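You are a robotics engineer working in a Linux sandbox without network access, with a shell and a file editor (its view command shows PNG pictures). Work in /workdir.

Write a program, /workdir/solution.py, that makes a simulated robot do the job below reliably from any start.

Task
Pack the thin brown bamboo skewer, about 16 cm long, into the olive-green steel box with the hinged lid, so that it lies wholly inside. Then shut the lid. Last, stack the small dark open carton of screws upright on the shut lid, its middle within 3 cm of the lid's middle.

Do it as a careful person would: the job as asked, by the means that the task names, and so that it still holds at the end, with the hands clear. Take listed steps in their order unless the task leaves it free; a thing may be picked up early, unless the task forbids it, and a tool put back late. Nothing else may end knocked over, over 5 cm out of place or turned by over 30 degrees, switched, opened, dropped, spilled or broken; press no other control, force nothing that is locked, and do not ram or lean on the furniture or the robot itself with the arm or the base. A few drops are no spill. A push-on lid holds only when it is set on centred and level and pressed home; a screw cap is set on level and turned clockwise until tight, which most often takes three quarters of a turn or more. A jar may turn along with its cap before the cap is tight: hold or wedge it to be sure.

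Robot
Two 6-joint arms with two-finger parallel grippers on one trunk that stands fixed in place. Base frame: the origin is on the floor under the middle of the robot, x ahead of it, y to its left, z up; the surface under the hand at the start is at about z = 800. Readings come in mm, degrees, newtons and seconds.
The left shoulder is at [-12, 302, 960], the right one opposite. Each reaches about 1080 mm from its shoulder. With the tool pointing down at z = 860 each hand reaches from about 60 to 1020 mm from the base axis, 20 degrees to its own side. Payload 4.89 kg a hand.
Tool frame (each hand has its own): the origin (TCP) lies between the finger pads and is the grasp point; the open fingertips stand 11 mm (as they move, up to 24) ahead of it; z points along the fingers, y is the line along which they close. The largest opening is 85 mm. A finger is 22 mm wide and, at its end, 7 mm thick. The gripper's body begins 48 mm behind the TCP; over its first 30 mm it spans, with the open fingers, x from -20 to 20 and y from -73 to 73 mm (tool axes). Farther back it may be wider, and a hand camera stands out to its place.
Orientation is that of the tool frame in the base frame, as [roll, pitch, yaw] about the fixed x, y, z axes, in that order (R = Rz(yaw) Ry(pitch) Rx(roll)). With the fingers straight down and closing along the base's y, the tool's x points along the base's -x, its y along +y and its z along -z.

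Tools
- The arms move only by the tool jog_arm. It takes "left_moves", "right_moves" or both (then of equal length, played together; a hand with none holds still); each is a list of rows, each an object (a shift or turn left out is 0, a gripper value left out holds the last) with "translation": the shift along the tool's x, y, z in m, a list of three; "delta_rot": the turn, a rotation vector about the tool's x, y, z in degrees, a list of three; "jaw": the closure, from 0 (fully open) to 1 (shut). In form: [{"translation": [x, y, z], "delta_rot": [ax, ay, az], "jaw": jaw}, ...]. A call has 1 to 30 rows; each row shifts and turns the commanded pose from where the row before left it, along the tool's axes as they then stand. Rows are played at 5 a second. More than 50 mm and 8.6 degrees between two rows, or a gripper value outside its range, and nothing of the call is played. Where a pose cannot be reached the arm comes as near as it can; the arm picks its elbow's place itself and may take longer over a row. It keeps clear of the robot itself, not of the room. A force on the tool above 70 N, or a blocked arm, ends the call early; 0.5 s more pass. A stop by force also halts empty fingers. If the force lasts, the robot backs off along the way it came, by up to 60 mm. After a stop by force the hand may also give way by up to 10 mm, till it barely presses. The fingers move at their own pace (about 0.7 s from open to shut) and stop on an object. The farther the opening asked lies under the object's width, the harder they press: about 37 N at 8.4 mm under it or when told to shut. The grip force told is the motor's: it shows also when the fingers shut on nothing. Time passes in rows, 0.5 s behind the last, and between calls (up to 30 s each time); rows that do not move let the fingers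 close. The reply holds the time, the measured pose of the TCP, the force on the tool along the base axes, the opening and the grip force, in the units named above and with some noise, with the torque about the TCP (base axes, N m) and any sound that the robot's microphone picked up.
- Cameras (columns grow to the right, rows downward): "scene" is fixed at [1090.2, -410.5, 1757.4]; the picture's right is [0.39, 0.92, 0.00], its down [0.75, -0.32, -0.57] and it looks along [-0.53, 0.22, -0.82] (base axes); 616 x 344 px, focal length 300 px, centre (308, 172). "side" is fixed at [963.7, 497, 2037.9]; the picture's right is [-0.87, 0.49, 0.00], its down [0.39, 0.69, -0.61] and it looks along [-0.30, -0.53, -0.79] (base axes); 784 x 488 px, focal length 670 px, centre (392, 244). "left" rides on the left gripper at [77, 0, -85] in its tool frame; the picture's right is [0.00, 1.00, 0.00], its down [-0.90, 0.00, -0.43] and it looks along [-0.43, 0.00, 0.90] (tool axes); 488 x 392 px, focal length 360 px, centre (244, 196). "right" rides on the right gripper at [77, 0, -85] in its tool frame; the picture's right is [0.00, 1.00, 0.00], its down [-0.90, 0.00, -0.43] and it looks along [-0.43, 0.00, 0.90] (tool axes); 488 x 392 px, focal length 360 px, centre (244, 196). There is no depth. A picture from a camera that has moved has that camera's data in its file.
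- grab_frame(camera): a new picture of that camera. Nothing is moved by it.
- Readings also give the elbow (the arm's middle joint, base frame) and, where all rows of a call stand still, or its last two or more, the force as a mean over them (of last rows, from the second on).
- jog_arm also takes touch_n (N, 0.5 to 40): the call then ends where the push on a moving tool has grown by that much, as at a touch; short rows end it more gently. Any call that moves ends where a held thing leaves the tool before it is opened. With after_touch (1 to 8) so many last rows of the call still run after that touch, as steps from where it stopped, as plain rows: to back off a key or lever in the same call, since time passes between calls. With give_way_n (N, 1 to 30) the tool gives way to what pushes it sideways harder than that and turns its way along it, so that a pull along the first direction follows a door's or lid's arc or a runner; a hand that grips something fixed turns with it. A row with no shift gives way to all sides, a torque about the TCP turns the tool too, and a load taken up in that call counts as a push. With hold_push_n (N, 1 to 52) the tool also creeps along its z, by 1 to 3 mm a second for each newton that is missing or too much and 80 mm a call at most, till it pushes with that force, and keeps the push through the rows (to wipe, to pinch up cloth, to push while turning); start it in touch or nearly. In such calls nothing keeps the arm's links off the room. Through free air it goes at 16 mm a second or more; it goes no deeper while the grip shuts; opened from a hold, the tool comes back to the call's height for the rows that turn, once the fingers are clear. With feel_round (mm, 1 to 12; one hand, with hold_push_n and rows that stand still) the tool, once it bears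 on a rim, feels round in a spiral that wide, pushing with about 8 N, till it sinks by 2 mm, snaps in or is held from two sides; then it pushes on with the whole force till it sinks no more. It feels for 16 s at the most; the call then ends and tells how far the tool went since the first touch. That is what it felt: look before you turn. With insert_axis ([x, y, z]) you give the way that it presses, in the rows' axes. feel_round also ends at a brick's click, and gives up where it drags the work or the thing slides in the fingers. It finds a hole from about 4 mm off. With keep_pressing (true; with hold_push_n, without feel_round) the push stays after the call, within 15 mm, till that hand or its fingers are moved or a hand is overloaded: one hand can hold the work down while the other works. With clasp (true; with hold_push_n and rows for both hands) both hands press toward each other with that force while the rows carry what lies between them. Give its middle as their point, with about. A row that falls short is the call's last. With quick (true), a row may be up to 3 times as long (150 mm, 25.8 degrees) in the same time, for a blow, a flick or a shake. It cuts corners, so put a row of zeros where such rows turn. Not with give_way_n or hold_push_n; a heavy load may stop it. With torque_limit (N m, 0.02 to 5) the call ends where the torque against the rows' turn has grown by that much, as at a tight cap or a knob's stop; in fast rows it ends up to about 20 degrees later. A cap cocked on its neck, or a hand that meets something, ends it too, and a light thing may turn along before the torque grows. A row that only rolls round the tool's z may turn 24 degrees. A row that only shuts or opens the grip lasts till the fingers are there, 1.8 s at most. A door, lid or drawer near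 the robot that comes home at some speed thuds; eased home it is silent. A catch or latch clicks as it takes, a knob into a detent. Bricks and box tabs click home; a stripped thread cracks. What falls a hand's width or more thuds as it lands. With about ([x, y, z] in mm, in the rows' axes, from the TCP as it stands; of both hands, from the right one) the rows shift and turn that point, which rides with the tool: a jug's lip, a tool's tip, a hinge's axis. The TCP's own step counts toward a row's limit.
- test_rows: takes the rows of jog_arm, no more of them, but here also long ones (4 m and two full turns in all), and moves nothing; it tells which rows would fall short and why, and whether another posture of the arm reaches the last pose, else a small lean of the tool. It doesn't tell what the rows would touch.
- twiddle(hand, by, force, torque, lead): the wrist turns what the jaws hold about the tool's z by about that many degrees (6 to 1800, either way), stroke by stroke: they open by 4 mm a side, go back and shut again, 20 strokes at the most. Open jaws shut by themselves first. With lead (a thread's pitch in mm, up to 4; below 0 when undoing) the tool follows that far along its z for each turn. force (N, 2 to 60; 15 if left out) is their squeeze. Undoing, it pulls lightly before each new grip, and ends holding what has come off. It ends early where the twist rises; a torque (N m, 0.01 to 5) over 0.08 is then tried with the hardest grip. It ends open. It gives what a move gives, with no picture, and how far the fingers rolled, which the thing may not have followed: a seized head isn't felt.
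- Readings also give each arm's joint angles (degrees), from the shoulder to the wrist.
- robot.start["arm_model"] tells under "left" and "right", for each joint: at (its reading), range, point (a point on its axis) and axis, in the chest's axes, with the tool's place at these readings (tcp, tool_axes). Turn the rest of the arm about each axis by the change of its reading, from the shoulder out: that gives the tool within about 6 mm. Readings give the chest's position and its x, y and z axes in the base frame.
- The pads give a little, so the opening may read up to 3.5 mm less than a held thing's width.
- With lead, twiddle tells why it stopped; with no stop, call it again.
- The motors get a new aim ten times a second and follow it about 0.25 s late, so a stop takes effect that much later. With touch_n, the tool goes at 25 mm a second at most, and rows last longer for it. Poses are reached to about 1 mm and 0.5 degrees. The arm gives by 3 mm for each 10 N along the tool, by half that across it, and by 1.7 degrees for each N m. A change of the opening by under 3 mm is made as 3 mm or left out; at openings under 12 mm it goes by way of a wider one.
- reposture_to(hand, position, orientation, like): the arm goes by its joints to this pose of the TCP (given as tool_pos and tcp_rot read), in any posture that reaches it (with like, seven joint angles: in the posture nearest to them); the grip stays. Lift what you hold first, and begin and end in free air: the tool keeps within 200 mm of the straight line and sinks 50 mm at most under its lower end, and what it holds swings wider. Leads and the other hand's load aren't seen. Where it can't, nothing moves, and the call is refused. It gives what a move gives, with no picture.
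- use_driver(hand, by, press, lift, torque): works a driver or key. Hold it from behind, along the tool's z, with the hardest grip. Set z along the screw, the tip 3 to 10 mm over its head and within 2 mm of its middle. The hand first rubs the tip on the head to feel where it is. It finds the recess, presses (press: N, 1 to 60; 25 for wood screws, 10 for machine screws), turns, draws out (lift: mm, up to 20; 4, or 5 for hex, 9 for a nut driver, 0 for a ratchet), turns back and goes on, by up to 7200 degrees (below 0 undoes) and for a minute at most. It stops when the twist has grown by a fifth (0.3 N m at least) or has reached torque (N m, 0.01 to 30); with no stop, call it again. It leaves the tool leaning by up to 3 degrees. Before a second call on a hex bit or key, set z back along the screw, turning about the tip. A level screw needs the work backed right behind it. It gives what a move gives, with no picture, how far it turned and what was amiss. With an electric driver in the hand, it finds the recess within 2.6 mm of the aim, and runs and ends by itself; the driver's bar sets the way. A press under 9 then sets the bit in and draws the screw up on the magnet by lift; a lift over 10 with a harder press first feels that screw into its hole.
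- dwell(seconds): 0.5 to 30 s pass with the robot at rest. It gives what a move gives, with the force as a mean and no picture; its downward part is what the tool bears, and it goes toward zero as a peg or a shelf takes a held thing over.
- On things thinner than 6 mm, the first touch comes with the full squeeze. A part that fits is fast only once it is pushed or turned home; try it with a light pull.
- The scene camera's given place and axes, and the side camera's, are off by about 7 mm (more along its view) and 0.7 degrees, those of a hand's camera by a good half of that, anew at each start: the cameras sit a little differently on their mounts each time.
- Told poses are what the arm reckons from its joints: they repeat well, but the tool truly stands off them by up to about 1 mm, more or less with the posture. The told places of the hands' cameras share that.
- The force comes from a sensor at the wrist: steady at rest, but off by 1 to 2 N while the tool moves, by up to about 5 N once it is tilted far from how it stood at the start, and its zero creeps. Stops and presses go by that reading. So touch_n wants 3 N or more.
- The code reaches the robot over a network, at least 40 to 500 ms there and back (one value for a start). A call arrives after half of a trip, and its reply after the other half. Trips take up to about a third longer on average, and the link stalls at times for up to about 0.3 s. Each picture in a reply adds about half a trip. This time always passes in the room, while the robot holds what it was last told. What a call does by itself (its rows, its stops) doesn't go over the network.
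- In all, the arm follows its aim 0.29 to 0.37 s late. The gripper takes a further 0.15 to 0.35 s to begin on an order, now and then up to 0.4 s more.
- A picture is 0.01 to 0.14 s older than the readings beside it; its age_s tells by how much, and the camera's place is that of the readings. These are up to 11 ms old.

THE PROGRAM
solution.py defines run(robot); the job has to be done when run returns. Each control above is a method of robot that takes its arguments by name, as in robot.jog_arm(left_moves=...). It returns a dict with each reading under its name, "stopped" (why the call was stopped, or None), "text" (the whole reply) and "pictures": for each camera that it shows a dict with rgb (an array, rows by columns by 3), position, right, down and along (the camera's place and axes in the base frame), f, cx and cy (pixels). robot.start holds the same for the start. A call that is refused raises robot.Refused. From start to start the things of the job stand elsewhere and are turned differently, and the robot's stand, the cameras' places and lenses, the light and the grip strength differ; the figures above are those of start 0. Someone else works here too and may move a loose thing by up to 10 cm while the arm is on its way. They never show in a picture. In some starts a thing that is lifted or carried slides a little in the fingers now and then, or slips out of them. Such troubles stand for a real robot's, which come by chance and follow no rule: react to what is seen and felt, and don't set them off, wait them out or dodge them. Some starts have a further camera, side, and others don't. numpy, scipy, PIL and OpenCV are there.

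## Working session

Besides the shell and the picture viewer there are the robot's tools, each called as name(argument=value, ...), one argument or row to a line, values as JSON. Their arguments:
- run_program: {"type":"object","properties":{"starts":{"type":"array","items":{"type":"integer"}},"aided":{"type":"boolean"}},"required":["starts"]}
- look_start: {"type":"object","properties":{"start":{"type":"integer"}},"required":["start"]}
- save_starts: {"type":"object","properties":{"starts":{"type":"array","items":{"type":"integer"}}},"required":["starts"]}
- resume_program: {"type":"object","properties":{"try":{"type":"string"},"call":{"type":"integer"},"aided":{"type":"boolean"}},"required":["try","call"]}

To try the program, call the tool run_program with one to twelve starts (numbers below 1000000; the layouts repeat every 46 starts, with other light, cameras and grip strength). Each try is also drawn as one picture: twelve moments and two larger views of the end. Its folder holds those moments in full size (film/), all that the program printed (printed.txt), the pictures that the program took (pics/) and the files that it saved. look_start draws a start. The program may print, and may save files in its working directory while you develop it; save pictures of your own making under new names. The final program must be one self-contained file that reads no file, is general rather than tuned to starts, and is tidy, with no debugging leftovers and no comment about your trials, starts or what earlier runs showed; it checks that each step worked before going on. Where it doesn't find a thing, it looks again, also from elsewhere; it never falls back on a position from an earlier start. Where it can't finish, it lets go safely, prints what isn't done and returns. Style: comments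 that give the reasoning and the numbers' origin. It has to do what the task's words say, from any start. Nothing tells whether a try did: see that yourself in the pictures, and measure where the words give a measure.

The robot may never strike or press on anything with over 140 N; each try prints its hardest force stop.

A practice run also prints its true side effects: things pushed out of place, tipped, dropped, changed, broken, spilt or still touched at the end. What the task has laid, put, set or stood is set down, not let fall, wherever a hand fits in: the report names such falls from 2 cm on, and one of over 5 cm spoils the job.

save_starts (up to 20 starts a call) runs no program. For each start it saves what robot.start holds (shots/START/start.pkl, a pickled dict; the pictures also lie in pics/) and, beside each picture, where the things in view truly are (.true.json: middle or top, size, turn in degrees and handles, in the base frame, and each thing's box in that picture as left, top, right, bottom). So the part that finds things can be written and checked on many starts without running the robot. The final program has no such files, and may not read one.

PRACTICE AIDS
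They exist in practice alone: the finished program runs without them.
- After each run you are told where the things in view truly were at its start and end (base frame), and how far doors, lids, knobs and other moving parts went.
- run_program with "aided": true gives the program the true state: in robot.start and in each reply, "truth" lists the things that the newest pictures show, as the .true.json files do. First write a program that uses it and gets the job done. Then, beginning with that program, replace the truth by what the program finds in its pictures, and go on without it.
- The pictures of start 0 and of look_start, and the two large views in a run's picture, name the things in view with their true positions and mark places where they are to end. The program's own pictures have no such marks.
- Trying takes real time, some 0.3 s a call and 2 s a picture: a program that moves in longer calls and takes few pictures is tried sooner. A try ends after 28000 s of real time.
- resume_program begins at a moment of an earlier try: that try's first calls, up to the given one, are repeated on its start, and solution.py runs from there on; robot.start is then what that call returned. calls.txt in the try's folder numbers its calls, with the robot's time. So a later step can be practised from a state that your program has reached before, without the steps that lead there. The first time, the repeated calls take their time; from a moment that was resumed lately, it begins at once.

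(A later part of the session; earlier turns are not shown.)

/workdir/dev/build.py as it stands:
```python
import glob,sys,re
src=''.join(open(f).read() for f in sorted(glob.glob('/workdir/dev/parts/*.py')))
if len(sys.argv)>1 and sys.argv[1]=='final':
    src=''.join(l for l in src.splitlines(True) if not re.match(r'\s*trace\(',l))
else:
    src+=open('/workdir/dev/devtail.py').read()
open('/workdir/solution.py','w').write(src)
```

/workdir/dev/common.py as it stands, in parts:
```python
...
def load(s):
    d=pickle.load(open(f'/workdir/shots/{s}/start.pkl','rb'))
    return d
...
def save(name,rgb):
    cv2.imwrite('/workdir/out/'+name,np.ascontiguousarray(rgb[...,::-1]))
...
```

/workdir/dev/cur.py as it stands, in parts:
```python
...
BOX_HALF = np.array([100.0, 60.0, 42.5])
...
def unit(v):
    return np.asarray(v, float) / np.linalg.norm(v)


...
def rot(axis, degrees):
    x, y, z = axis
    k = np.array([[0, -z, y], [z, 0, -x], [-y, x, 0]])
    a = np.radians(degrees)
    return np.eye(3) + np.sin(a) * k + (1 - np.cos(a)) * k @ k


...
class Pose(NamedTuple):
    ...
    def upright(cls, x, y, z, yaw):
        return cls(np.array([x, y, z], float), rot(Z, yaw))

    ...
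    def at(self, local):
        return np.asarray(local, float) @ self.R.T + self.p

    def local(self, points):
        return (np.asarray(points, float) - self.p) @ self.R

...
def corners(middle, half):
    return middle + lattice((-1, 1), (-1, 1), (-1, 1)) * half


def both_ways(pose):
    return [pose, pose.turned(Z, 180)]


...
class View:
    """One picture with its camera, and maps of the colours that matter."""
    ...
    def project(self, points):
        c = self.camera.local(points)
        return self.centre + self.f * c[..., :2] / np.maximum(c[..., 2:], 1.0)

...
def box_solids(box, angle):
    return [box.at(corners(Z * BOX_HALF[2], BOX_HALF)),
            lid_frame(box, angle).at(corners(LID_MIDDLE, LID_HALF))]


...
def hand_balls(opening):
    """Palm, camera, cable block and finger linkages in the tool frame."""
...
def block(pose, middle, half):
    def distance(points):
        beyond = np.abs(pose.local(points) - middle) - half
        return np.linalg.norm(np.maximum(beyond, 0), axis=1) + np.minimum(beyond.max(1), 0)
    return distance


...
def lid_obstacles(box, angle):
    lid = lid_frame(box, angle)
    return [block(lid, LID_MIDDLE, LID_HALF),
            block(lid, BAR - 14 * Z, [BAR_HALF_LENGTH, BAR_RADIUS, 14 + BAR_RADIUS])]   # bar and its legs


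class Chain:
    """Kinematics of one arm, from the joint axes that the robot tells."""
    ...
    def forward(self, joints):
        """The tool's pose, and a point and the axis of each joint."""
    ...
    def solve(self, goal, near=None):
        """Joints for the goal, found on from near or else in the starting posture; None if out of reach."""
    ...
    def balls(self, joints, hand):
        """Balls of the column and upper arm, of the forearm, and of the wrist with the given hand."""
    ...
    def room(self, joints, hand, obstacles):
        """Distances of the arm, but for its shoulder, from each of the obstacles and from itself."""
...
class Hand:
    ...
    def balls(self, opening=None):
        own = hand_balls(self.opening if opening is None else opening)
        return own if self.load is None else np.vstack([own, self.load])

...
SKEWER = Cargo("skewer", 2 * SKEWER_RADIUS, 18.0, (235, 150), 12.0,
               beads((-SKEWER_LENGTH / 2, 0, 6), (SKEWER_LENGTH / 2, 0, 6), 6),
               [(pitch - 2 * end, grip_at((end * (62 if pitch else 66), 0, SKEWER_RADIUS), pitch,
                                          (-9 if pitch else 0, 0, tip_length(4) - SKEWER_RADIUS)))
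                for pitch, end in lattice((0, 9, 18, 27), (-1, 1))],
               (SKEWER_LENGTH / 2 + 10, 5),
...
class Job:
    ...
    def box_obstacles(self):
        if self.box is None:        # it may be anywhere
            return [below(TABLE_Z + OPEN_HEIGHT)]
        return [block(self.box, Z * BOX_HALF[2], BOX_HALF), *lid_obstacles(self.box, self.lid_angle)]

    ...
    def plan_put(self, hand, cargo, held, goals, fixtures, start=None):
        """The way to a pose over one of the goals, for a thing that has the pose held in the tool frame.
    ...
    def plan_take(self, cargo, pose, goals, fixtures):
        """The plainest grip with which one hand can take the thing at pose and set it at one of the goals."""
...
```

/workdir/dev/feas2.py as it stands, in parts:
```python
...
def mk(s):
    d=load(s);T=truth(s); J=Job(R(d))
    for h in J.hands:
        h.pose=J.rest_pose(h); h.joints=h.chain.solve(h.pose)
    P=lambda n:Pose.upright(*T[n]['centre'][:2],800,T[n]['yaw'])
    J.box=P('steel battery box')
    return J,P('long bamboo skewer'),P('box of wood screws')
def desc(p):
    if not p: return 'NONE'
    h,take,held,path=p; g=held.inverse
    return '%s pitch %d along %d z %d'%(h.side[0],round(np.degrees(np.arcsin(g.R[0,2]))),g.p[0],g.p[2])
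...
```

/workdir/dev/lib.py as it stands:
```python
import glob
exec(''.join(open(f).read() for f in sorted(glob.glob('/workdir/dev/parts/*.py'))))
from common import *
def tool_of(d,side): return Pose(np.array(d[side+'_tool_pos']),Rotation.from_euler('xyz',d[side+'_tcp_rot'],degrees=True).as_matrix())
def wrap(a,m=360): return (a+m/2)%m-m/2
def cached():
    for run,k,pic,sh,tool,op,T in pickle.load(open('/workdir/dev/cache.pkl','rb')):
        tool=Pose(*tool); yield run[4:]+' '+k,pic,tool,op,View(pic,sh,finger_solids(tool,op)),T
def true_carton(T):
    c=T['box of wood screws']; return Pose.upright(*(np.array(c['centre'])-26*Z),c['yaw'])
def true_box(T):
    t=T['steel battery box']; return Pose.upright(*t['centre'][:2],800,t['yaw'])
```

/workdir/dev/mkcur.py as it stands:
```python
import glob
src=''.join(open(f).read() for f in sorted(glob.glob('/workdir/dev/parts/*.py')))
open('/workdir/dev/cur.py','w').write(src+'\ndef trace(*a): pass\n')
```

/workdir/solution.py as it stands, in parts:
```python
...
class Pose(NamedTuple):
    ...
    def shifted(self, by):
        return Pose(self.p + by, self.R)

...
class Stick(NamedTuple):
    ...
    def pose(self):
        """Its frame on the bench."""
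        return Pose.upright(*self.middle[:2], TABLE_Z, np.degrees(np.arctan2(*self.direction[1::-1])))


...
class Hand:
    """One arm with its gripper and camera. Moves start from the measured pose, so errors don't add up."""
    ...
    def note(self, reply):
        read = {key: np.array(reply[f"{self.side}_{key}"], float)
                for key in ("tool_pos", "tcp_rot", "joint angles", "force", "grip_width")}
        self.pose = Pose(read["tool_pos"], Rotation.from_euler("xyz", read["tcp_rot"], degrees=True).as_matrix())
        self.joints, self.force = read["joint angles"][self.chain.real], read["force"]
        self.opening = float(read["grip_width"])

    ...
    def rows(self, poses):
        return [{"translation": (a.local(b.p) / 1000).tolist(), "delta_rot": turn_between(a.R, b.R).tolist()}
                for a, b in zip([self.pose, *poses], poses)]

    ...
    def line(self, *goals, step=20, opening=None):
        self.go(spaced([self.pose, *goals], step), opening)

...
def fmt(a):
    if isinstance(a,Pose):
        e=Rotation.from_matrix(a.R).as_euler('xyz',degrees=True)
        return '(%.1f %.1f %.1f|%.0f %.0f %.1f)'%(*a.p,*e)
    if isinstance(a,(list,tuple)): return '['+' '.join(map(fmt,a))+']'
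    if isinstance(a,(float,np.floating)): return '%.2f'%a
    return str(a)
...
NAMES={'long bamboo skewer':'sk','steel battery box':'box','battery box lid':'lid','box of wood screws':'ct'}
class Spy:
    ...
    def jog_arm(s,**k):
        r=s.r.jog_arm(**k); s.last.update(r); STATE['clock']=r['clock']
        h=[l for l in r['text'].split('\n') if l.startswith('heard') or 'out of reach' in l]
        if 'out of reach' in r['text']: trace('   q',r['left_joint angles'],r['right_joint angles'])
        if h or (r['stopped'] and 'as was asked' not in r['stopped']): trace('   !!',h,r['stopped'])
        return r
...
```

resume_program(
  try="054_start13",
  call=56,
  aided=true,
)

```text
start 13: the program ran to its end; ended at 120 s after 4 calls; force stops 0; side effects: safe box lid is still touched; skewer was dropped, not set down; long bamboo skewer was let fall 25 cm into its place; picture: runs/057_start13/film.png
truly, at the start (base frame, mm): long bamboo skewer middle [896.0, -84.0, 802.0], turned -51.0 degrees; steel battery box middle [507.0, 412.0, 842.0], turned -90.0 degrees; battery box lid middle [590.0, 413.0, 949.0], turned to 105.0 degrees (shut 0.0, open 105.0); box of wood screws middle [596.0, -146.0, 826.0], turned -90.0 degrees
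truly, at the end (base frame, mm): long bamboo skewer middle [666.0, 423.0, 802.0], turned -27.0 degrees; steel battery box middle [508.0, 411.0, 843.0], turned -89.0 degrees; battery box lid middle [592.0, 413.0, 948.0], turned to 105.0 degrees (shut 0.0, open 105.0); box of wood screws middle [596.0, -146.0, 826.0], turned -90.0 degrees; pitch stick middle [723.0, 467.0, 851.0], turned to -0.0 degrees (shut -26.0, open 26.0); radio transmitter middle [719.0, 510.0, 818.0], turned -90.0 degrees; flight battery middle [685.0, 250.0, 814.0], turned -90.0 degrees; beeper switch middle [679.0, 560.0, 840.0], slid to 0.0 (shut 0.0, open 10.0); flight camera middle [868.0, 257.0, 842.0], turned to 17.0 degrees (shut 0.0, open 50.0); front right motor middle [934.0, 336.0, 827.0], turned to -0.0 degrees (shut 0.0, open 360.0); front right propeller middle [934.0, 336.0, 835.0], turned -90.0 degrees; black lead of the blue battery middle [706.0, 175.0, 803.0]; red lead of the blue battery middle [696.0, 174.0, 804.0]; insulating tape middle [800.0, 650.0, 809.0], turned -90.0 degrees; quadcopter middle [961.0, 219.0, 883.0], turned 157.0 degrees; front left motor middle [859.0, 157.0, 827.0], turned to -0.0 degrees (shut 0.0, open 360.0)
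truly, parts that move: battery box lid turns from 0 (shut) to 105 (open) degrees: 105 at the start, 104.8 to 105 on the way, 105 at the end; pitch stick turns from -26 (shut) to 26 (open) degrees: 0 at the start, 0 to 0 on the way, -0 at the end; beeper switch slides from 0 (shut) to 10 (open) mm: 0 at the start, 0 to 0 on the way, 0 at the end; throttle stick turns from -26 (shut) to 26 (open) degrees: -26 at the start, -26 to -26 on the way, -26 at the end; radio power switch slides from 0 (shut) to 10 (open) mm: 0 at the start, 0 to 0 on the way, 0 at the end; front left motor turns from 0 (shut) to 360 (open) degrees: -0 at the start, -0 to -0 on the way, -0 at the end; rear left motor turns from 0 (shut) to 360 (open) degrees: 0 at the start, 0 to 0 on the way, 0 at the end; board holder thumbscrew turns from 0 (shut) to 300 (open) degrees: 300 at the start, 300 to 300 on the way, 300 at the end
clock: 119.0
left_tool_pos: [728.6, 393.0, 824.1]
left_tcp_rot: [-179.7, -0.2, -27.4]
left_force: [0.7, -0.1, 0.6]
left_wrist_torque: [0.02, 0.14, 0.0]
left_grip_width: 18.0
left_grasp_force: 0.1
left_joint angles: [-9.2, 35.3, 0.0, 92.7, 128.3, 90.1, 143.4]
left_elbow: [303.8, 452.0, 1307.1]
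right_tool_pos: [399.3, -620.1, 1230.3]
right_tcp_rot: [179.8, 0.2, 149.2]
right_force: [-0.7, 0.0, -0.3]
right_wrist_torque: [0.02, -0.1, 0.0]
right_grip_width: 85.1
right_grasp_force: 0.1
right_joint angles: [-50.4, -14.8, 0.0, 89.9, 75.2, 89.8, -19.7]
right_elbow: [-4.0, -331.9, 1371.2]
left joints allow a turn about the tool's z of: [310.0, -30.0]
the left forearm leant on something, up to 22 N
chest position: [-0.4, -0.3, 960.0]
chest axes: [[1.0, 0.0, 0.0004], [0.0, 1.0, 0.0003], [-0.0004, -0.0003, 1.0]]
```

```bash
cd /workdir/dev; python3 mkcur.py; ls ../runs/057_start13 ../runs/057_start13/pics; ls ../shots | head -50; cat > g1.py <<'EOF'
from cur import *
import pickle
st=pickle.load(open('/workdir/shots/13/start.pkl','rb'))
ch=Chain(st,'left')
q=np.array([-9.2, 35.3, 0.0, 92.7, 128.3, 90.1, 143.4])[ch.real]
tool,pts,axes=ch.forward(q)
print(tool.p); print(pts.round()); print(np.round(axes,2))
box=Pose.upright(507,412,800,-90)
obs=lid_obstacles(box,105)
for name,b in zip(('upper','fore','end'),ch.balls(q,hand_balls(18))):
    for o in obs:
        d=o(b[:,:3])-b[:,3]; i=d.argmin(); print(name,round(d[i],1),b[i].round())
print(ch.room(q,hand_balls(18),obs))
EOF
python3 g1.py
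```

```text
../runs/057_start13:
calls.txt
film
film.png
pics
printed.txt
solution.py

../runs/057_start13/pics:
074_scene.json
074_scene.png
075_side.json
075_side.png
076_right.json
076_right.png
077_left.json
077_left.png
0
1
10
1000
1001
1002
1003
1004
1005
1006
1007
11
12
13
14
15
16
17
18
19
2
20
21
22
23
24
25
26
27
28
29
3
30
31
32
33
34
35
36
37
38
39
4
40
41
42
43
44
45
46
[728.52037475 392.83345296 823.87034831]
[[  60.  420.  960.]
 [  82.  284.  960.]
 [ 304.  452. 1307.]
 [ 608.  502. 1065.]
 [ 629.  376. 1065.]
 [ 728.  392.  966.]]
[[ 0.    0.   -1.  ]
 [-0.16  0.99  0.  ]
 [-0.16  0.99 -0.  ]
 [ 0.16 -0.99  0.  ]
 [ 0.99  0.16  0.01]
 [-0.   -0.    1.  ]]
upper 347.8 [ 269.  314. 1227.   52.]
upper 357.4 [ 269.  314. 1227.   52.]
fore 17.0 [ 608.  502. 1065.   42.]
fore 45.4 [ 608.  502. 1065.   42.]
end 15.0 [ 608.  502. 1065.   44.]
end 17.1 [675. 420. 974.  25.]
[ 15.00219069  17.05723643 274.96930456  72.37204803]
```

```bash
cd /workdir; python3 -c "
from PIL import Image
a=Image.open('runs/057_start13/pics/075_side.png'); b=Image.open('runs/057_start13/pics/074_scene.png'); c=Image.open('runs/057_start13/pics/076_right.png')
print(a.size,b.size,c.size)
W=Image.new('RGB',(1600,1000)); W.paste(a.resize((a.width*5//4,a.height*5//4)),(0,0)); W.paste(b,(980,0)); W.paste(c,(980,360)); W.save('out/m.png')"
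```

```text
(784, 488) (616, 344) (488, 392)
```

View /workdir/out/m.png

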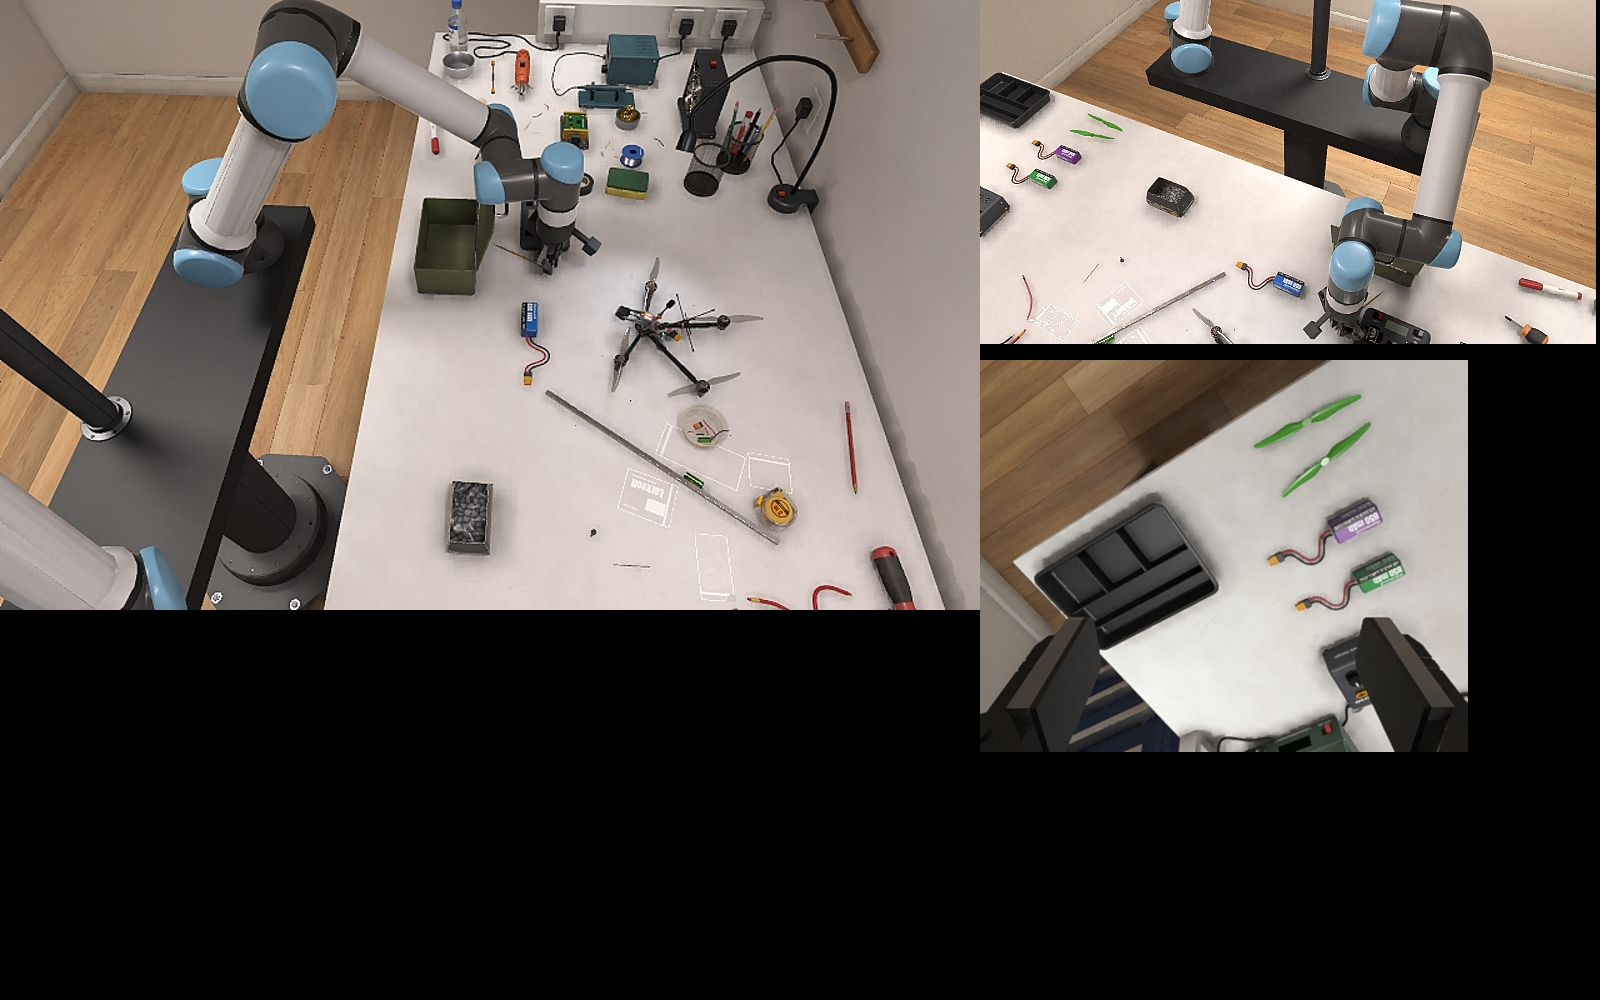

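```bash
cd /workdir/dev; cat >> g1.py <<'EOF'
import json
from PIL import Image
outs=[]
for name in ('075_side','074_scene'):
    j=json.load(open(f'/workdir/runs/057_start13/pics/{name}.json')); img=np.array(Image.open(f'/workdir/runs/057_start13/pics/{name}.png').convert('RGB'))
    if name=='075_side': print(j)
    j=dict(j); j['rgb']=img
    for k,v in (('position','pos'),):
        if k not in j: print(j.keys())
    v=View(j); S=5
    big=cv2.resize(img,None,fx=S,fy=S,interpolation=cv2.INTER_CUBIC); raw=big.copy()
    u,f,e=ch.balls(q,hand_balls(18))
    for b in np.vstack([f,e[:12]]):
        c=(v.project(b[:3])+0.5)*S; r=b[3]*v.f/v.camera.local(b[:3])[2]*S
        cv2.circle(big,tuple(int(x) for x in c),int(r),(255,0,0),1)
    for s in box_solids(box,105):
        cv2.polylines(big,[cv2.convexHull(np.int32((v.project(s)+0.5)*S))],True,(255,255,0),1)
    c=(v.project(np.array([620,430,1020.]))*S).astype(int)
    x0,y0=max(c[0]-400,0),min(max(c[1]-350,0),big.shape[0]-700)
    outs.append(np.hstack([raw[y0:y0+700,x0:x0+800],big[y0:y0+700,x0:x0+800]]))
Image.fromarray(np.vstack(outs)).save('/workdir/out/m.png')
EOF
python3 g1.py | tail -2
```

```text
[ 15.00219069  17.05723643 274.96930456  72.37204803]
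{'position': [649.4, -418.1, 1818.0], 'right': [0.9985, 0.0552, 0.0], 'down': [0.0452, -0.8178, -0.5737], 'along': [-0.0317, 0.5728, -0.8191], 'f': 478.2, 'cx': 392.0, 'cy': 244.0, 'age_s': 0.1}
```

View /workdir/out/m.png

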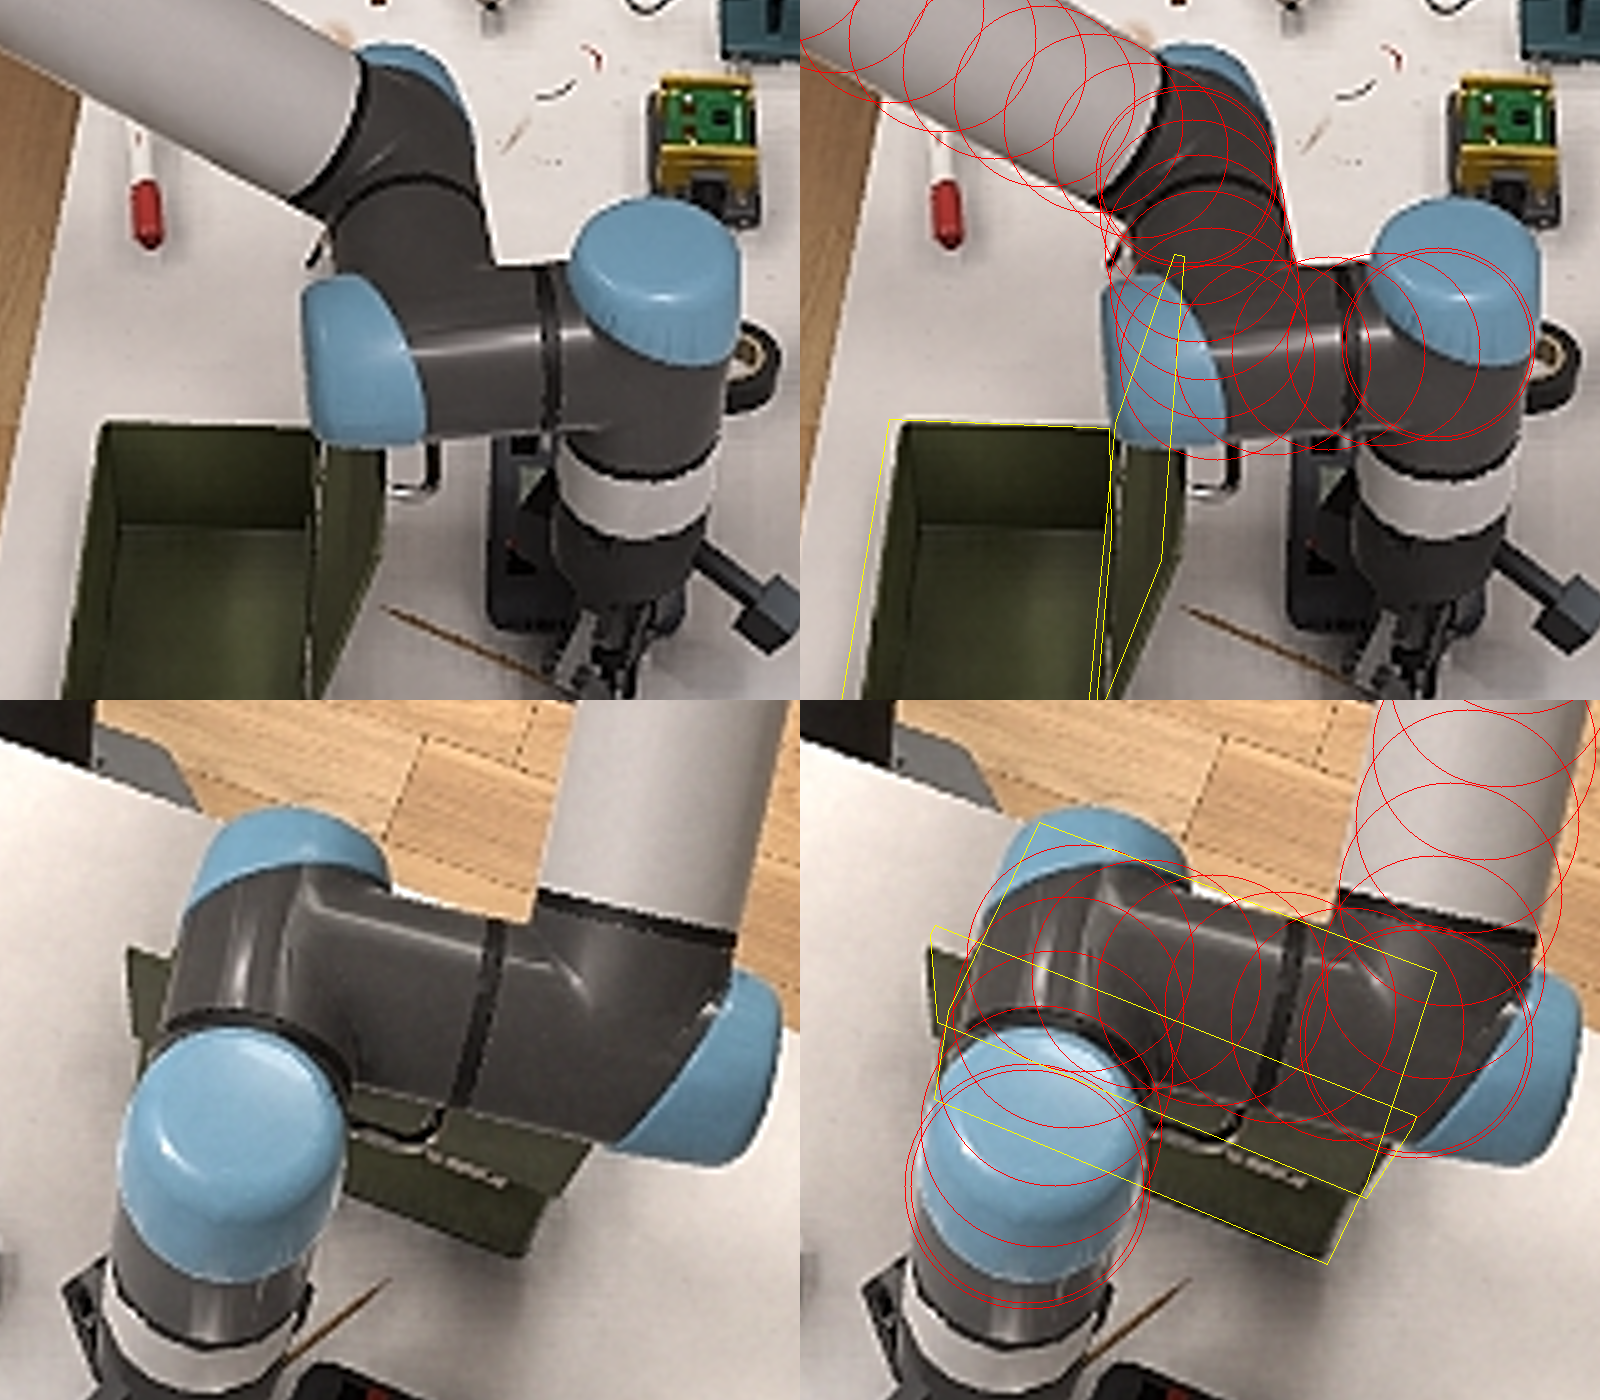

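```bash
cd /workdir/dev; python3 build.py; cat >> /workdir/solution.py <<'EOF'

def run(robot):
    h=Hand(robot,'left')
    box=Pose.upright(507,412,800,-90); obs=lid_obstacles(box,105)
    base=h.pose; print(fmt(base))
    for dx,dy in ((0,0),(0,-30),(-25,-30),(25,-30),(50,-30),(0,30),(-25,30)):
        top=Pose(np.array([base.p[0]+dx,base.p[1]+dy,856.]),base.R)
        h.line(Pose(np.r_[h.pose.p[:2],856.],base.R),top,step=10)
        for z in np.arange(853,826,-3):
            r=robot.jog_arm(left_moves=h.rows([Pose(np.r_[top.p[:2],z],base.R)])); h.note(r)
            l=[x for x in r['text'].split('\n') if 'lean' in x]
            if l: break
        u,f,e=h.chain.balls(h.joints,hand_balls(18))
        pts=h.chain.forward(h.joints)[1]
        print(dx,dy,'z',h.pose.p[2],l,'w1',pts[3].round(),'w2',pts[4].round(),[round((obs[0](b[:,:3])-b[:,3]).min(),1) for b in (f,e)],[(NAMES[t['name']],t['centre']) for t in r.get('truth',[]) if t['name'] in NAMES][1:3])
    h.line(h.pose.shifted(40*Z))
EOF
```

```text
(no output)
```

resume_program(
  try="054_start13",
  call=37,
  aided=true,
)

```text
start 13: the program crashed; ended at 99 s after 0 calls; force stops 0; side effects: skewer was dropped, not set down; long bamboo skewer was let fall 25 cm into its place; picture: runs/058_start13/film.png
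truly, at the start (base frame, mm): long bamboo skewer middle [896.0, -84.0, 802.0], turned -51.0 degrees; steel battery box middle [507.0, 412.0, 842.0], turned -90.0 degrees; battery box lid middle [590.0, 413.0, 949.0], turned to 105.0 degrees (shut 0.0, open 105.0); box of wood screws middle [596.0, -146.0, 826.0], turned -90.0 degrees
truly, at the end (base frame, mm): long bamboo skewer middle [666.0, 423.0, 802.0], turned -27.0 degrees; steel battery box middle [507.0, 412.0, 842.0], turned -90.0 degrees; battery box lid middle [590.0, 413.0, 949.0], turned to 105.0 degrees (shut 0.0, open 105.0); box of wood screws middle [596.0, -146.0, 826.0], turned -90.0 degrees; pitch stick middle [723.0, 467.0, 851.0], turned to -0.0 degrees (shut -26.0, open 26.0); radio power switch middle [727.0, 515.0, 840.0], slid to 0.0 (shut 0.0, open 10.0); radio transmitter middle [719.0, 510.0, 818.0], turned -90.0 degrees; flight battery middle [685.0, 250.0, 814.0], turned -90.0 degrees; throttle stick middle [714.0, 553.0, 849.0], turned to -26.0 degrees (shut -26.0, open 26.0); beeper switch middle [679.0, 560.0, 840.0], slid to 0.0 (shut 0.0, open 10.0); flight camera middle [868.0, 257.0, 842.0], turned to 17.0 degrees (shut 0.0, open 50.0); front right propeller middle [934.0, 336.0, 835.0], turned -90.0 degrees; front right motor middle [934.0, 336.0, 827.0], turned to -0.0 degrees (shut 0.0, open 360.0); black lead of the blue battery middle [706.0, 175.0, 803.0]; red lead of the blue battery middle [696.0, 174.0, 804.0]; front left propeller middle [859.0, 157.0, 835.0], turned -90.0 degrees
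truly, parts that move: battery box lid turns from 0 (shut) to 105 (open) degrees: 105 at the start, 105 to 105 on the way, 105 at the end; pitch stick turns from -26 (shut) to 26 (open) degrees: 0 at the start, 0 to 0 on the way, -0 at the end; beeper switch slides from 0 (shut) to 10 (open) mm: 0 at the start, 0 to 0 on the way, 0 at the end; throttle stick turns from -26 (shut) to 26 (open) degrees: -26 at the start, -26 to -26 on the way, -26 at the end; radio power switch slides from 0 (shut) to 10 (open) mm: 0 at the start, 0 to 0 on the way, 0 at the end; front left motor turns from 0 (shut) to 360 (open) degrees: -0 at the start, -0 to -0 on the way, -0 at the end; rear left motor turns from 0 (shut) to 360 (open) degrees: 0 at the start, 0 to 0 on the way, 0 at the end; board holder thumbscrew turns from 0 (shut) to 300 (open) degrees: 300 at the start, 300 to 300 on the way, 300 at the end
Traceback (most recent call last):
  File "solution.py", line 1564, in run
    h=Hand(robot,'left')
  File "solution.py", line 728, in __init__
    self.start_view = self.view_of(robot.start)
                      ~~~~~~~~~~~~^^^^^^^^^^^^^
  File "solution.py", line 742, in view_of
    picture = reply["pictures"][self.side]
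              ~~~~~~~~~~~~~~~~~^^^^^^^^^^^
KeyError: 'left'
```

```bash
cd /workdir; sed -i "s/^    h=Hand(robot,'left')$/    Hand.view_of=lambda s,r: None; h=Hand(robot,'left')/" solution.py; tail -18 solution.py | head -4
```

```text
        robot.start['pictures']=P
    _run2(robot)

def run(robot):
```

resume_program(
  try="054_start13",
  call=37,
  aided=true,
)

```text
start 13: the program crashed; ended at 171 s after 71 calls; force stops 5, the hardest at 89 N; side effects: skewer was dropped, not set down; long bamboo skewer was let fall 25 cm into its place; picture: runs/059_start13/film.png
truly, at the start (base frame, mm): long bamboo skewer middle [896.0, -84.0, 802.0], turned -51.0 degrees; steel battery box middle [507.0, 412.0, 842.0], turned -90.0 degrees; battery box lid middle [590.0, 413.0, 949.0], turned to 105.0 degrees (shut 0.0, open 105.0); box of wood screws middle [596.0, -146.0, 826.0], turned -90.0 degrees
truly, at the end (base frame, mm): long bamboo skewer middle [663.0, 417.0, 802.0], turned -27.0 degrees; steel battery box middle [507.0, 412.0, 842.0], turned -90.0 degrees; battery box lid middle [590.0, 413.0, 949.0], turned to 104.8 degrees (shut 0.0, open 105.0); box of wood screws middle [596.0, -146.0, 826.0], turned -90.0 degrees; arming switch middle [649.0, 478.0, 840.0], slid to 0.0 (shut 0.0, open 10.0); radio power switch middle [697.0, 523.0, 840.0], slid to 0.0 (shut 0.0, open 10.0); radio transmitter middle [689.0, 518.0, 818.0], turned -90.0 degrees; throttle stick middle [684.0, 561.0, 849.0], turned to -26.0 degrees (shut -26.0, open 26.0); beeper switch middle [649.0, 568.0, 840.0], slid to 0.0 (shut 0.0, open 10.0); flight battery middle [685.0, 250.0, 814.0], turned -90.0 degrees; flight camera middle [868.0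, 257.0, 842.0], turned to 17.0 degrees (shut 0.0, open 50.0); front right propeller middle [934.0, 336.0, 835.0], turned -90.0 degrees; front right motor middle [934.0, 336.0, 827.0], turned to -0.0 degrees (shut 0.0, open 360.0); insulating tape middle [800.0, 650.0, 809.0], turned -90.0 degrees; black lead of the blue battery middle [706.0, 175.0, 803.0]; red lead of the blue battery middle [696.0, 174.0, 804.0]
truly, parts that move: battery box lid turns from 0 (shut) to 105 (open) degrees: 105 at the start, 104.6 to 105 on the way, 104.8 at the end; pitch stick turns from -26 (shut) to 26 (open) degrees: -0 at the start, -0 to -0 on the way, -0 at the end; arming switch slides from 0 (shut) to 10 (open) mm: 0 at the start, 0 to 0 on the way, 0 at the end; radio power switch slides from 0 (shut) to 10 (open) mm: 0 at the start, 0 to 0 on the way, 0 at the end; beeper switch slides from 0 (shut) to 10 (open) mm: 0 at the start, 0 to 0 on the way, 0 at the end; flight camera turns from 0 (shut) to 50 (open) degrees: 17 at the start, 17 to 17 on the way, 17 at the end; front right motor turns from 0 (shut) to 360 (open) degrees: -0 at the start, -0 to -0 on the way, -0 at the end; front left motor turns from 0 (shut) to 360 (open) degrees: -0 at the start, -0 to -0 on the way, -0 at the end
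(726.3 392.3 868.0|-180 0 -27.5)
0 0 z 828.7 [] w1 [ 607.  500. 1071.] w2 [ 627.  375. 1071.] [np.float64(22.1), np.float64(20.1)] [('box', [507.0, 412.0, 842.0]), ('lid', [590.0, 413.0, 949.0])]
0 -30 z 829.1 [] w1 [ 611.  476. 1071.] w2 [ 626.  350. 1071.] [np.float64(23.3), np.float64(21.3)] [('box', [507.0, 412.0, 842.0]), ('lid', [590.0, 413.0, 949.0])]
-25 -30 z 829.6 ['the left forearm leant on something, up to 6 N'] w1 [ 586.  477. 1071.] w2 [ 602.  351. 1071.] [np.float64(24.0), np.float64(20.0)] [('box', [507.0, 412.0, 842.0]), ('lid', [590.0, 413.0, 949.0])]
25 -30 z 829.3 [] w1 [ 637.  477. 1071.] w2 [ 651.  350. 1071.] [np.float64(30.3), np.float64(28.3)] [('box', [507.0, 412.0, 842.0]), ('lid', [590.0, 413.0, 949.0])]
50 -30 z 829.1 [] w1 [ 663.  476. 1070.] w2 [ 677.  350. 1070.] [np.float64(43.8), np.float64(41.8)] [('box', [507.0, 412.0, 842.0]), ('lid', [590.0, 413.0, 949.0])]
0 30 z 853.2 [] w1 [ 602.  524. 1090.] w2 [ 627.  400. 1090.] [np.float64(42.2), np.float64(39.8)] [('box', [507.0, 412.0, 842.0]), ('lid', [590.0, 413.0, 949.0])]
-25 30 z 852.8 [] w1 [ 576.  521. 1090.] w2 [ 602.  397. 1090.] [np.float64(45.5), np.float64(17.0)] [('box', [507.0, 412.0, 842.0]), ('lid', [590.0, 413.0, 949.0])]
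Traceback (most recent call last):
  File "solution.py", line 1577, in run
    h.line(h.pose.shifted(40*Z))
    ~~~~~~^^^^^^^^^^^^^^^^^^^^^^
  File "solution.py", line 786, in line
    self.go(spaced([self.pose, *goals], step), opening)
    ~~~~~~~^^^^^^^^^^^^^^^^^^^^^^^^^^^^^^^^^^^^^^^^^^^^
  File "solution.py", line 783, in go
    raise Setback(f"the {self.side} arm fell short of its goal ({stopped or 'out of reach'})")
<run_path>.Setback: the left arm fell short of its goal (out of reach)
```

```bash
cd /workdir/dev; cat feas2.py; echo ------; cat f1.py; echo -----; cat mkcur.py; cat common.py | head -40
```

```text
from lib import *
import time,sys
def trace(*a): pass
class R:
    def __init__(s,d): s.start=d
camera_shift=lambda *a:(np.zeros(3),0)
def mk(s):
    d=load(s);T=truth(s); J=Job(R(d))
    for h in J.hands:
        h.pose=J.rest_pose(h); h.joints=h.chain.solve(h.pose)
    P=lambda n:Pose.upright(*T[n]['centre'][:2],800,T[n]['yaw'])
    J.box=P('steel battery box')
    return J,P('long bamboo skewer'),P('box of wood screws')
def desc(p):
    if not p: return 'NONE'
    h,take,held,path=p; g=held.inverse
    return '%s pitch %d along %d z %d'%(h.side[0],round(np.degrees(np.arcsin(g.R[0,2]))),g.p[0],g.p[2])
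if __name__=='__main__':
  for s in (map(int,sys.argv[1:]) if sys.argv[1:] else range(46)):
    J,sk,ct=mk(s); t=time.time()
    ends=[block(J.box,[sg*98.5,0,42.5],[1.5,60,42.5]) for sg in(-1,1)]+lid_obstacles(J.box,105)
    a=desc(J.plan_take(SKEWER,sk,both_ways(J.box.shifted(4*Z)),ends))
    try: h,g,p=J.plan_swing(np.linspace(105,0,29)); b=h.side[0]+str(g)
    except Setback: b='NOSWING'
    J.lid_angle=0
    c=desc(J.plan_take(CARTON,ct,both_ways(J.box@Pose.upright(0,17,91,0)),[]))
    print(s,J.box.p[:2],round(J.box.yaw),sk.p[:2],ct.p[:2],'|',a,'|',b,'|',c,'| %.1f'%(time.time()-t),flush=True)
------
from feas2 import *
from multiprocessing import Pool
PRESS=[Pose(np.array([45,0,4.])-ax@np.array([off,0,tip_length(0)]),ax)
       for pitch,off in ((0,0),(9,4),(-9,-4)) for side in (1,-1) for ax in [pointing_down(side*Y)@rot(Y,pitch)]]
def edge_of(sk): return sk.p[0]-518
def slide(J,pose,goals,ends,edge,lid,margin=3):
    for distance,way in itertools.product(range(40,181,20),both_ways(pose)):
        ahead=way.at(lattice(77+np.arange(5,distance+10,5),[-5,5],[0]))
        if (np.abs(J.box.local(ahead)[:,:2])<BOX_HALF[:2]).all(1).any() or ahead[:,0].min()<edge: continue
        moved=way.shifted(distance*way.R[:,0])
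        J.lid_angle=lid; ok=False
        for hand,pr in itertools.product(J.hands,PRESS):
            b=way@pr; e=b.shifted(distance*way.R[:,0])
            st=[b.shifted(RISE*Z),b.shifted(40*Z),b,b.toward(e,.5),e,e.shifted(RISE*Z)]
            if hand.chain.can_follow(st,hand_balls(0),J.obstacles(hand),margin) and J.route(hand,st[0],0): ok=True;break
        J.lid_angle=105
        if ok and J.plan_take(SKEWER,moved,goals,ends): return distance
def w(k):
    rng=np.random.default_rng(k); s=k%46
    J,sk,ct=mk(s); edge=edge_of(sk)
    ends=[block(J.box,[sg*98.5,0,42.5],[1.5,60,42.5]) for sg in(-1,1)]+lid_obstacles(J.box,105)
    goals=both_ways(J.box.shifted(4*Z))
    while True:
        yaw=rng.normal(0,15) if rng.random()<.6 else rng.uniform(0,180)
        loc=Pose.upright(rng.uniform(-220,220),rng.uniform(-170,220),0,yaw); p=J.box@loc
        pts=loc.at(np.outer(np.linspace(-77,77,20),X))
        if not (np.abs(pts[:,:2])<BOX_HALF[:2]+2).all(1).any() and J.box.at(pts)[:,0].min()>edge: break
    spots=[Pose.upright(x,y,800,a) for x,y,a in ((600,-200,0),(600,-200,60),(640,0,120),(520,200,0),(640,0,0),(560,-40,60),(560,240,120))]
    spots=[q for q in spots if flat_distance(q.p,J.box.p)>240]
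    def relay(lid):
        J.lid_angle=lid
        r=any(J.plan_take(SKEWER,p,both_ways(q),J.box_obstacles()) for q in spots[:3]); J.lid_angle=105; return r
    if J.plan_take(SKEWER,p,goals,ends): r='direct'
    elif relay(105): r='relay'
    elif slide(J,p,goals,ends,edge,105): r='slide'
    elif relay(0): r='shutrelay'
    elif slide(J,p,goals,ends,edge,0): r='shutslide'
    else: r='none'
    return k,r,loc.p[0],loc.p[1],loc.yaw
if __name__=='__main__':
    with Pool(2) as P: R_=P.map(w,range(400),4)
    pickle.dump(R_,open('/tmp/f1.pkl','wb'))
    import collections; print(collections.Counter(r[1] for r in R_))
    im=np.full((1000,1300,3),255,np.uint8); T=lambda x,y:(int(650+2*x),int(550-2*y))
    cv2.rectangle(im,T(-100,-60),T(100,60),(0,0,0),2)
    col=dict(direct=(225,225,225),relay=(170,170,170),slide=(0,170,0),shutrelay=(255,0,0),shutslide=(255,0,255),none=(0,0,255))
    for name,c in col.items():
        for k,r,x,y,a in R_:
            if r==name:
                d=77*np.array([np.cos(np.radians(a)),np.sin(np.radians(a))]); cv2.line(im,T(x-d[0],y-d[1]),T(x+d[0],y+d[1]),c,1,cv2.LINE_AA)
    cv2.imwrite('/workdir/out/m.png',im)
-----
import glob
src=''.join(open(f).read() for f in sorted(glob.glob('/workdir/dev/parts/*.py')))
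open('/workdir/dev/cur.py','w').write(src+'\ndef trace(*a): pass\n')
import pickle, json, glob, os, numpy as np, cv2
def load(s):
    d=pickle.load(open(f'/workdir/shots/{s}/start.pkl','rb'))
    return d
def truth(s):
    T={}
    for f in glob.glob(f'/workdir/shots/{s}/pics/*.true.json'):
        cam=f.split('_')[-1].split('.')[0]
        for t in json.load(open(f))['things']:
            T.setdefault(t['name'],dict(t,cams=[]))['cams'].append(cam)
    return T
def starts():
    return sorted(int(x) for x in os.listdir('/workdir/shots'))
def save(name,rgb):
    cv2.imwrite('/workdir/out/'+name,np.ascontiguousarray(rgb[...,::-1]))
def montage(ims,cols):
    h=max(i.shape[0] for i in ims); w=max(i.shape[1] for i in ims)
    rows=(len(ims)+cols-1)//cols
    M=np.zeros((rows*h,cols*w,3),np.uint8)
    for k,i in enumerate(ims):
        r,c=divmod(k,cols); M[r*h:r*h+i.shape[0],c*w:c*w+i.shape[1]]=i
    return M
def proj(p,X):
    X=np.asarray(X,float)-p['position']
    z=X@p['along']
    return np.stack([p['cx']+p['f']*(X@p['right'])/z,p['cy']+p['f']*(X@p['down'])/z],-1)
def crop(p,X,r,size=400):
    u,v=proj(p,X); d=(np.asarray(X)-p['position'])@p['along']; h=r*p['f']/d
    s=size/(2*h)
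    M=np.array([[s,0,size/2-u*s],[0,s,size/2-v*s]])
    return cv2.warpAffine(p['rgb'],M,(size,size),flags=cv2.INTER_CUBIC)
def grabs(run):
    return {os.path.basename(f)[:-4]:pickle.load(open(f,'rb')) for f in sorted(glob.glob(f'/workdir/runs/{run}/g*.pkl'))}
def label(im,t):
    im=im.copy(); cv2.putText(im,t,(4,16),0,.5,(255,0,0),1,cv2.LINE_AA); return im
def ray(p,u,v):
    d=p['along']+p['right']*(u-p['cx'])/p['f']+p['down']*(v-p['cy'])/p['f']; return d/np.linalg.norm(d)
def tri(obs):
    A=np.zeros((3,3));b=np.zeros(3)
    for p,u,v in obs:
```

```bash
cd /workdir/dev; cat lib.py | head; cat > g2.py <<'EOF'
from feas2 import *
from multiprocessing import Pool
def knob(ch,q):
    _,p,_=ch.forward(q); return np.r_[p[3]+20*unit(p[3]-p[2]),50]
_room=Chain.room
def room(self,joints,hand,obstacles):
    r=_room(self,joints,hand,obstacles); k=knob(self,joints)
    r[:len(obstacles)]=np.minimum(r[:len(obstacles)],[o(k[None,:3])[0]-k[3] for o in obstacles]); return r
def w(k):
    rng=np.random.default_rng(k); s=k%46
    J,sk,ct=mk(s)
    if k>=46:
        for _ in range(50):
            a=rng.uniform(0,360); b=Pose.upright(*(J.box.p+rot(Z,a)@X*rng.uniform(40,100)),J.box.yaw+rng.uniform(-12,12))
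            if b.at(corners(0,BOX_HALF))[:,0].min()>sk.p[0]-518: J.box=b; break
    ends=[block(J.box,[sg*98.5,0,42.5],[1.5,60,42.5]) for sg in(-1,1)]+lid_obstacles(J.box,105)
    goals=both_ways(J.box.shifted(4*Z)); out=[]
    for model in (_room,room):
        Chain.room=model
        p=J.plan_take(SKEWER,sk,goals,ends)
        if not p: out.append(('NONE',99)); continue
        h,take,held,path=p
        put,_=J.plan_put(h,SKEWER,held,goals,ends,path[-1])
        kb=knob(h.chain,h.chain.solve(put))
        out.append((desc(p),round(float(min(o(kb[None,:3])[0]-kb[3] for o in J.box_obstacles())))))
    return k,s,out
if __name__=='__main__':
    with Pool(2) as P: R_=P.map(w,range(46*4),4)
    for k,s,o in R_:
        if o[0]!=o[1] or o[0][1]<15: print(k,s,o)
    print(sum(o[0][0]=='NONE' for _,_,o in R_),sum(o[1][0]=='NONE' for _,_,o in R_))
EOF
time python3 g2.py
```

```text
import glob
exec(''.join(open(f).read() for f in sorted(glob.glob('/workdir/dev/parts/*.py'))))
from common import *
def tool_of(d,side): return Pose(np.array(d[side+'_tool_pos']),Rotation.from_euler('xyz',d[side+'_tcp_rot'],degrees=True).as_matrix())
def wrap(a,m=360): return (a+m/2)%m-m/2
def cached():
    for run,k,pic,sh,tool,op,T in pickle.load(open('/workdir/dev/cache.pkl','rb')):
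        tool=Pose(*tool); yield run[4:]+' '+k,pic,tool,op,View(pic,sh,finger_solids(tool,op)),T
def true_carton(T):
    c=T['box of wood screws']; return Pose.upright(*(np.array(c['centre'])-26*Z),c['yaw'])
30 30 [('l pitch 0 along 66 z 24', 2), ('l pitch 0 along 66 z 24', 73)]
54 8 [('r pitch 0 along 66 z 24', 11), ('r pitch 0 along 66 z 24', 11)]
82 36 [('r pitch 0 along 66 z 24', 14), ('r pitch 0 along 66 z 24', 14)]
107 15 [('l pitch 9 along -56 z 25', 14), ('l pitch 9 along -56 z 25', 14)]
122 30 [('l pitch 0 along 66 z 24', 1), ('l pitch 0 along 66 z 24', 66)]
168 30 [('l pitch 0 along 66 z 24', 1), ('l pitch 0 along 66 z 24', 69)]
34 34
real	1m18.688s
user	2m28.783s
sys	0m3.182s
```

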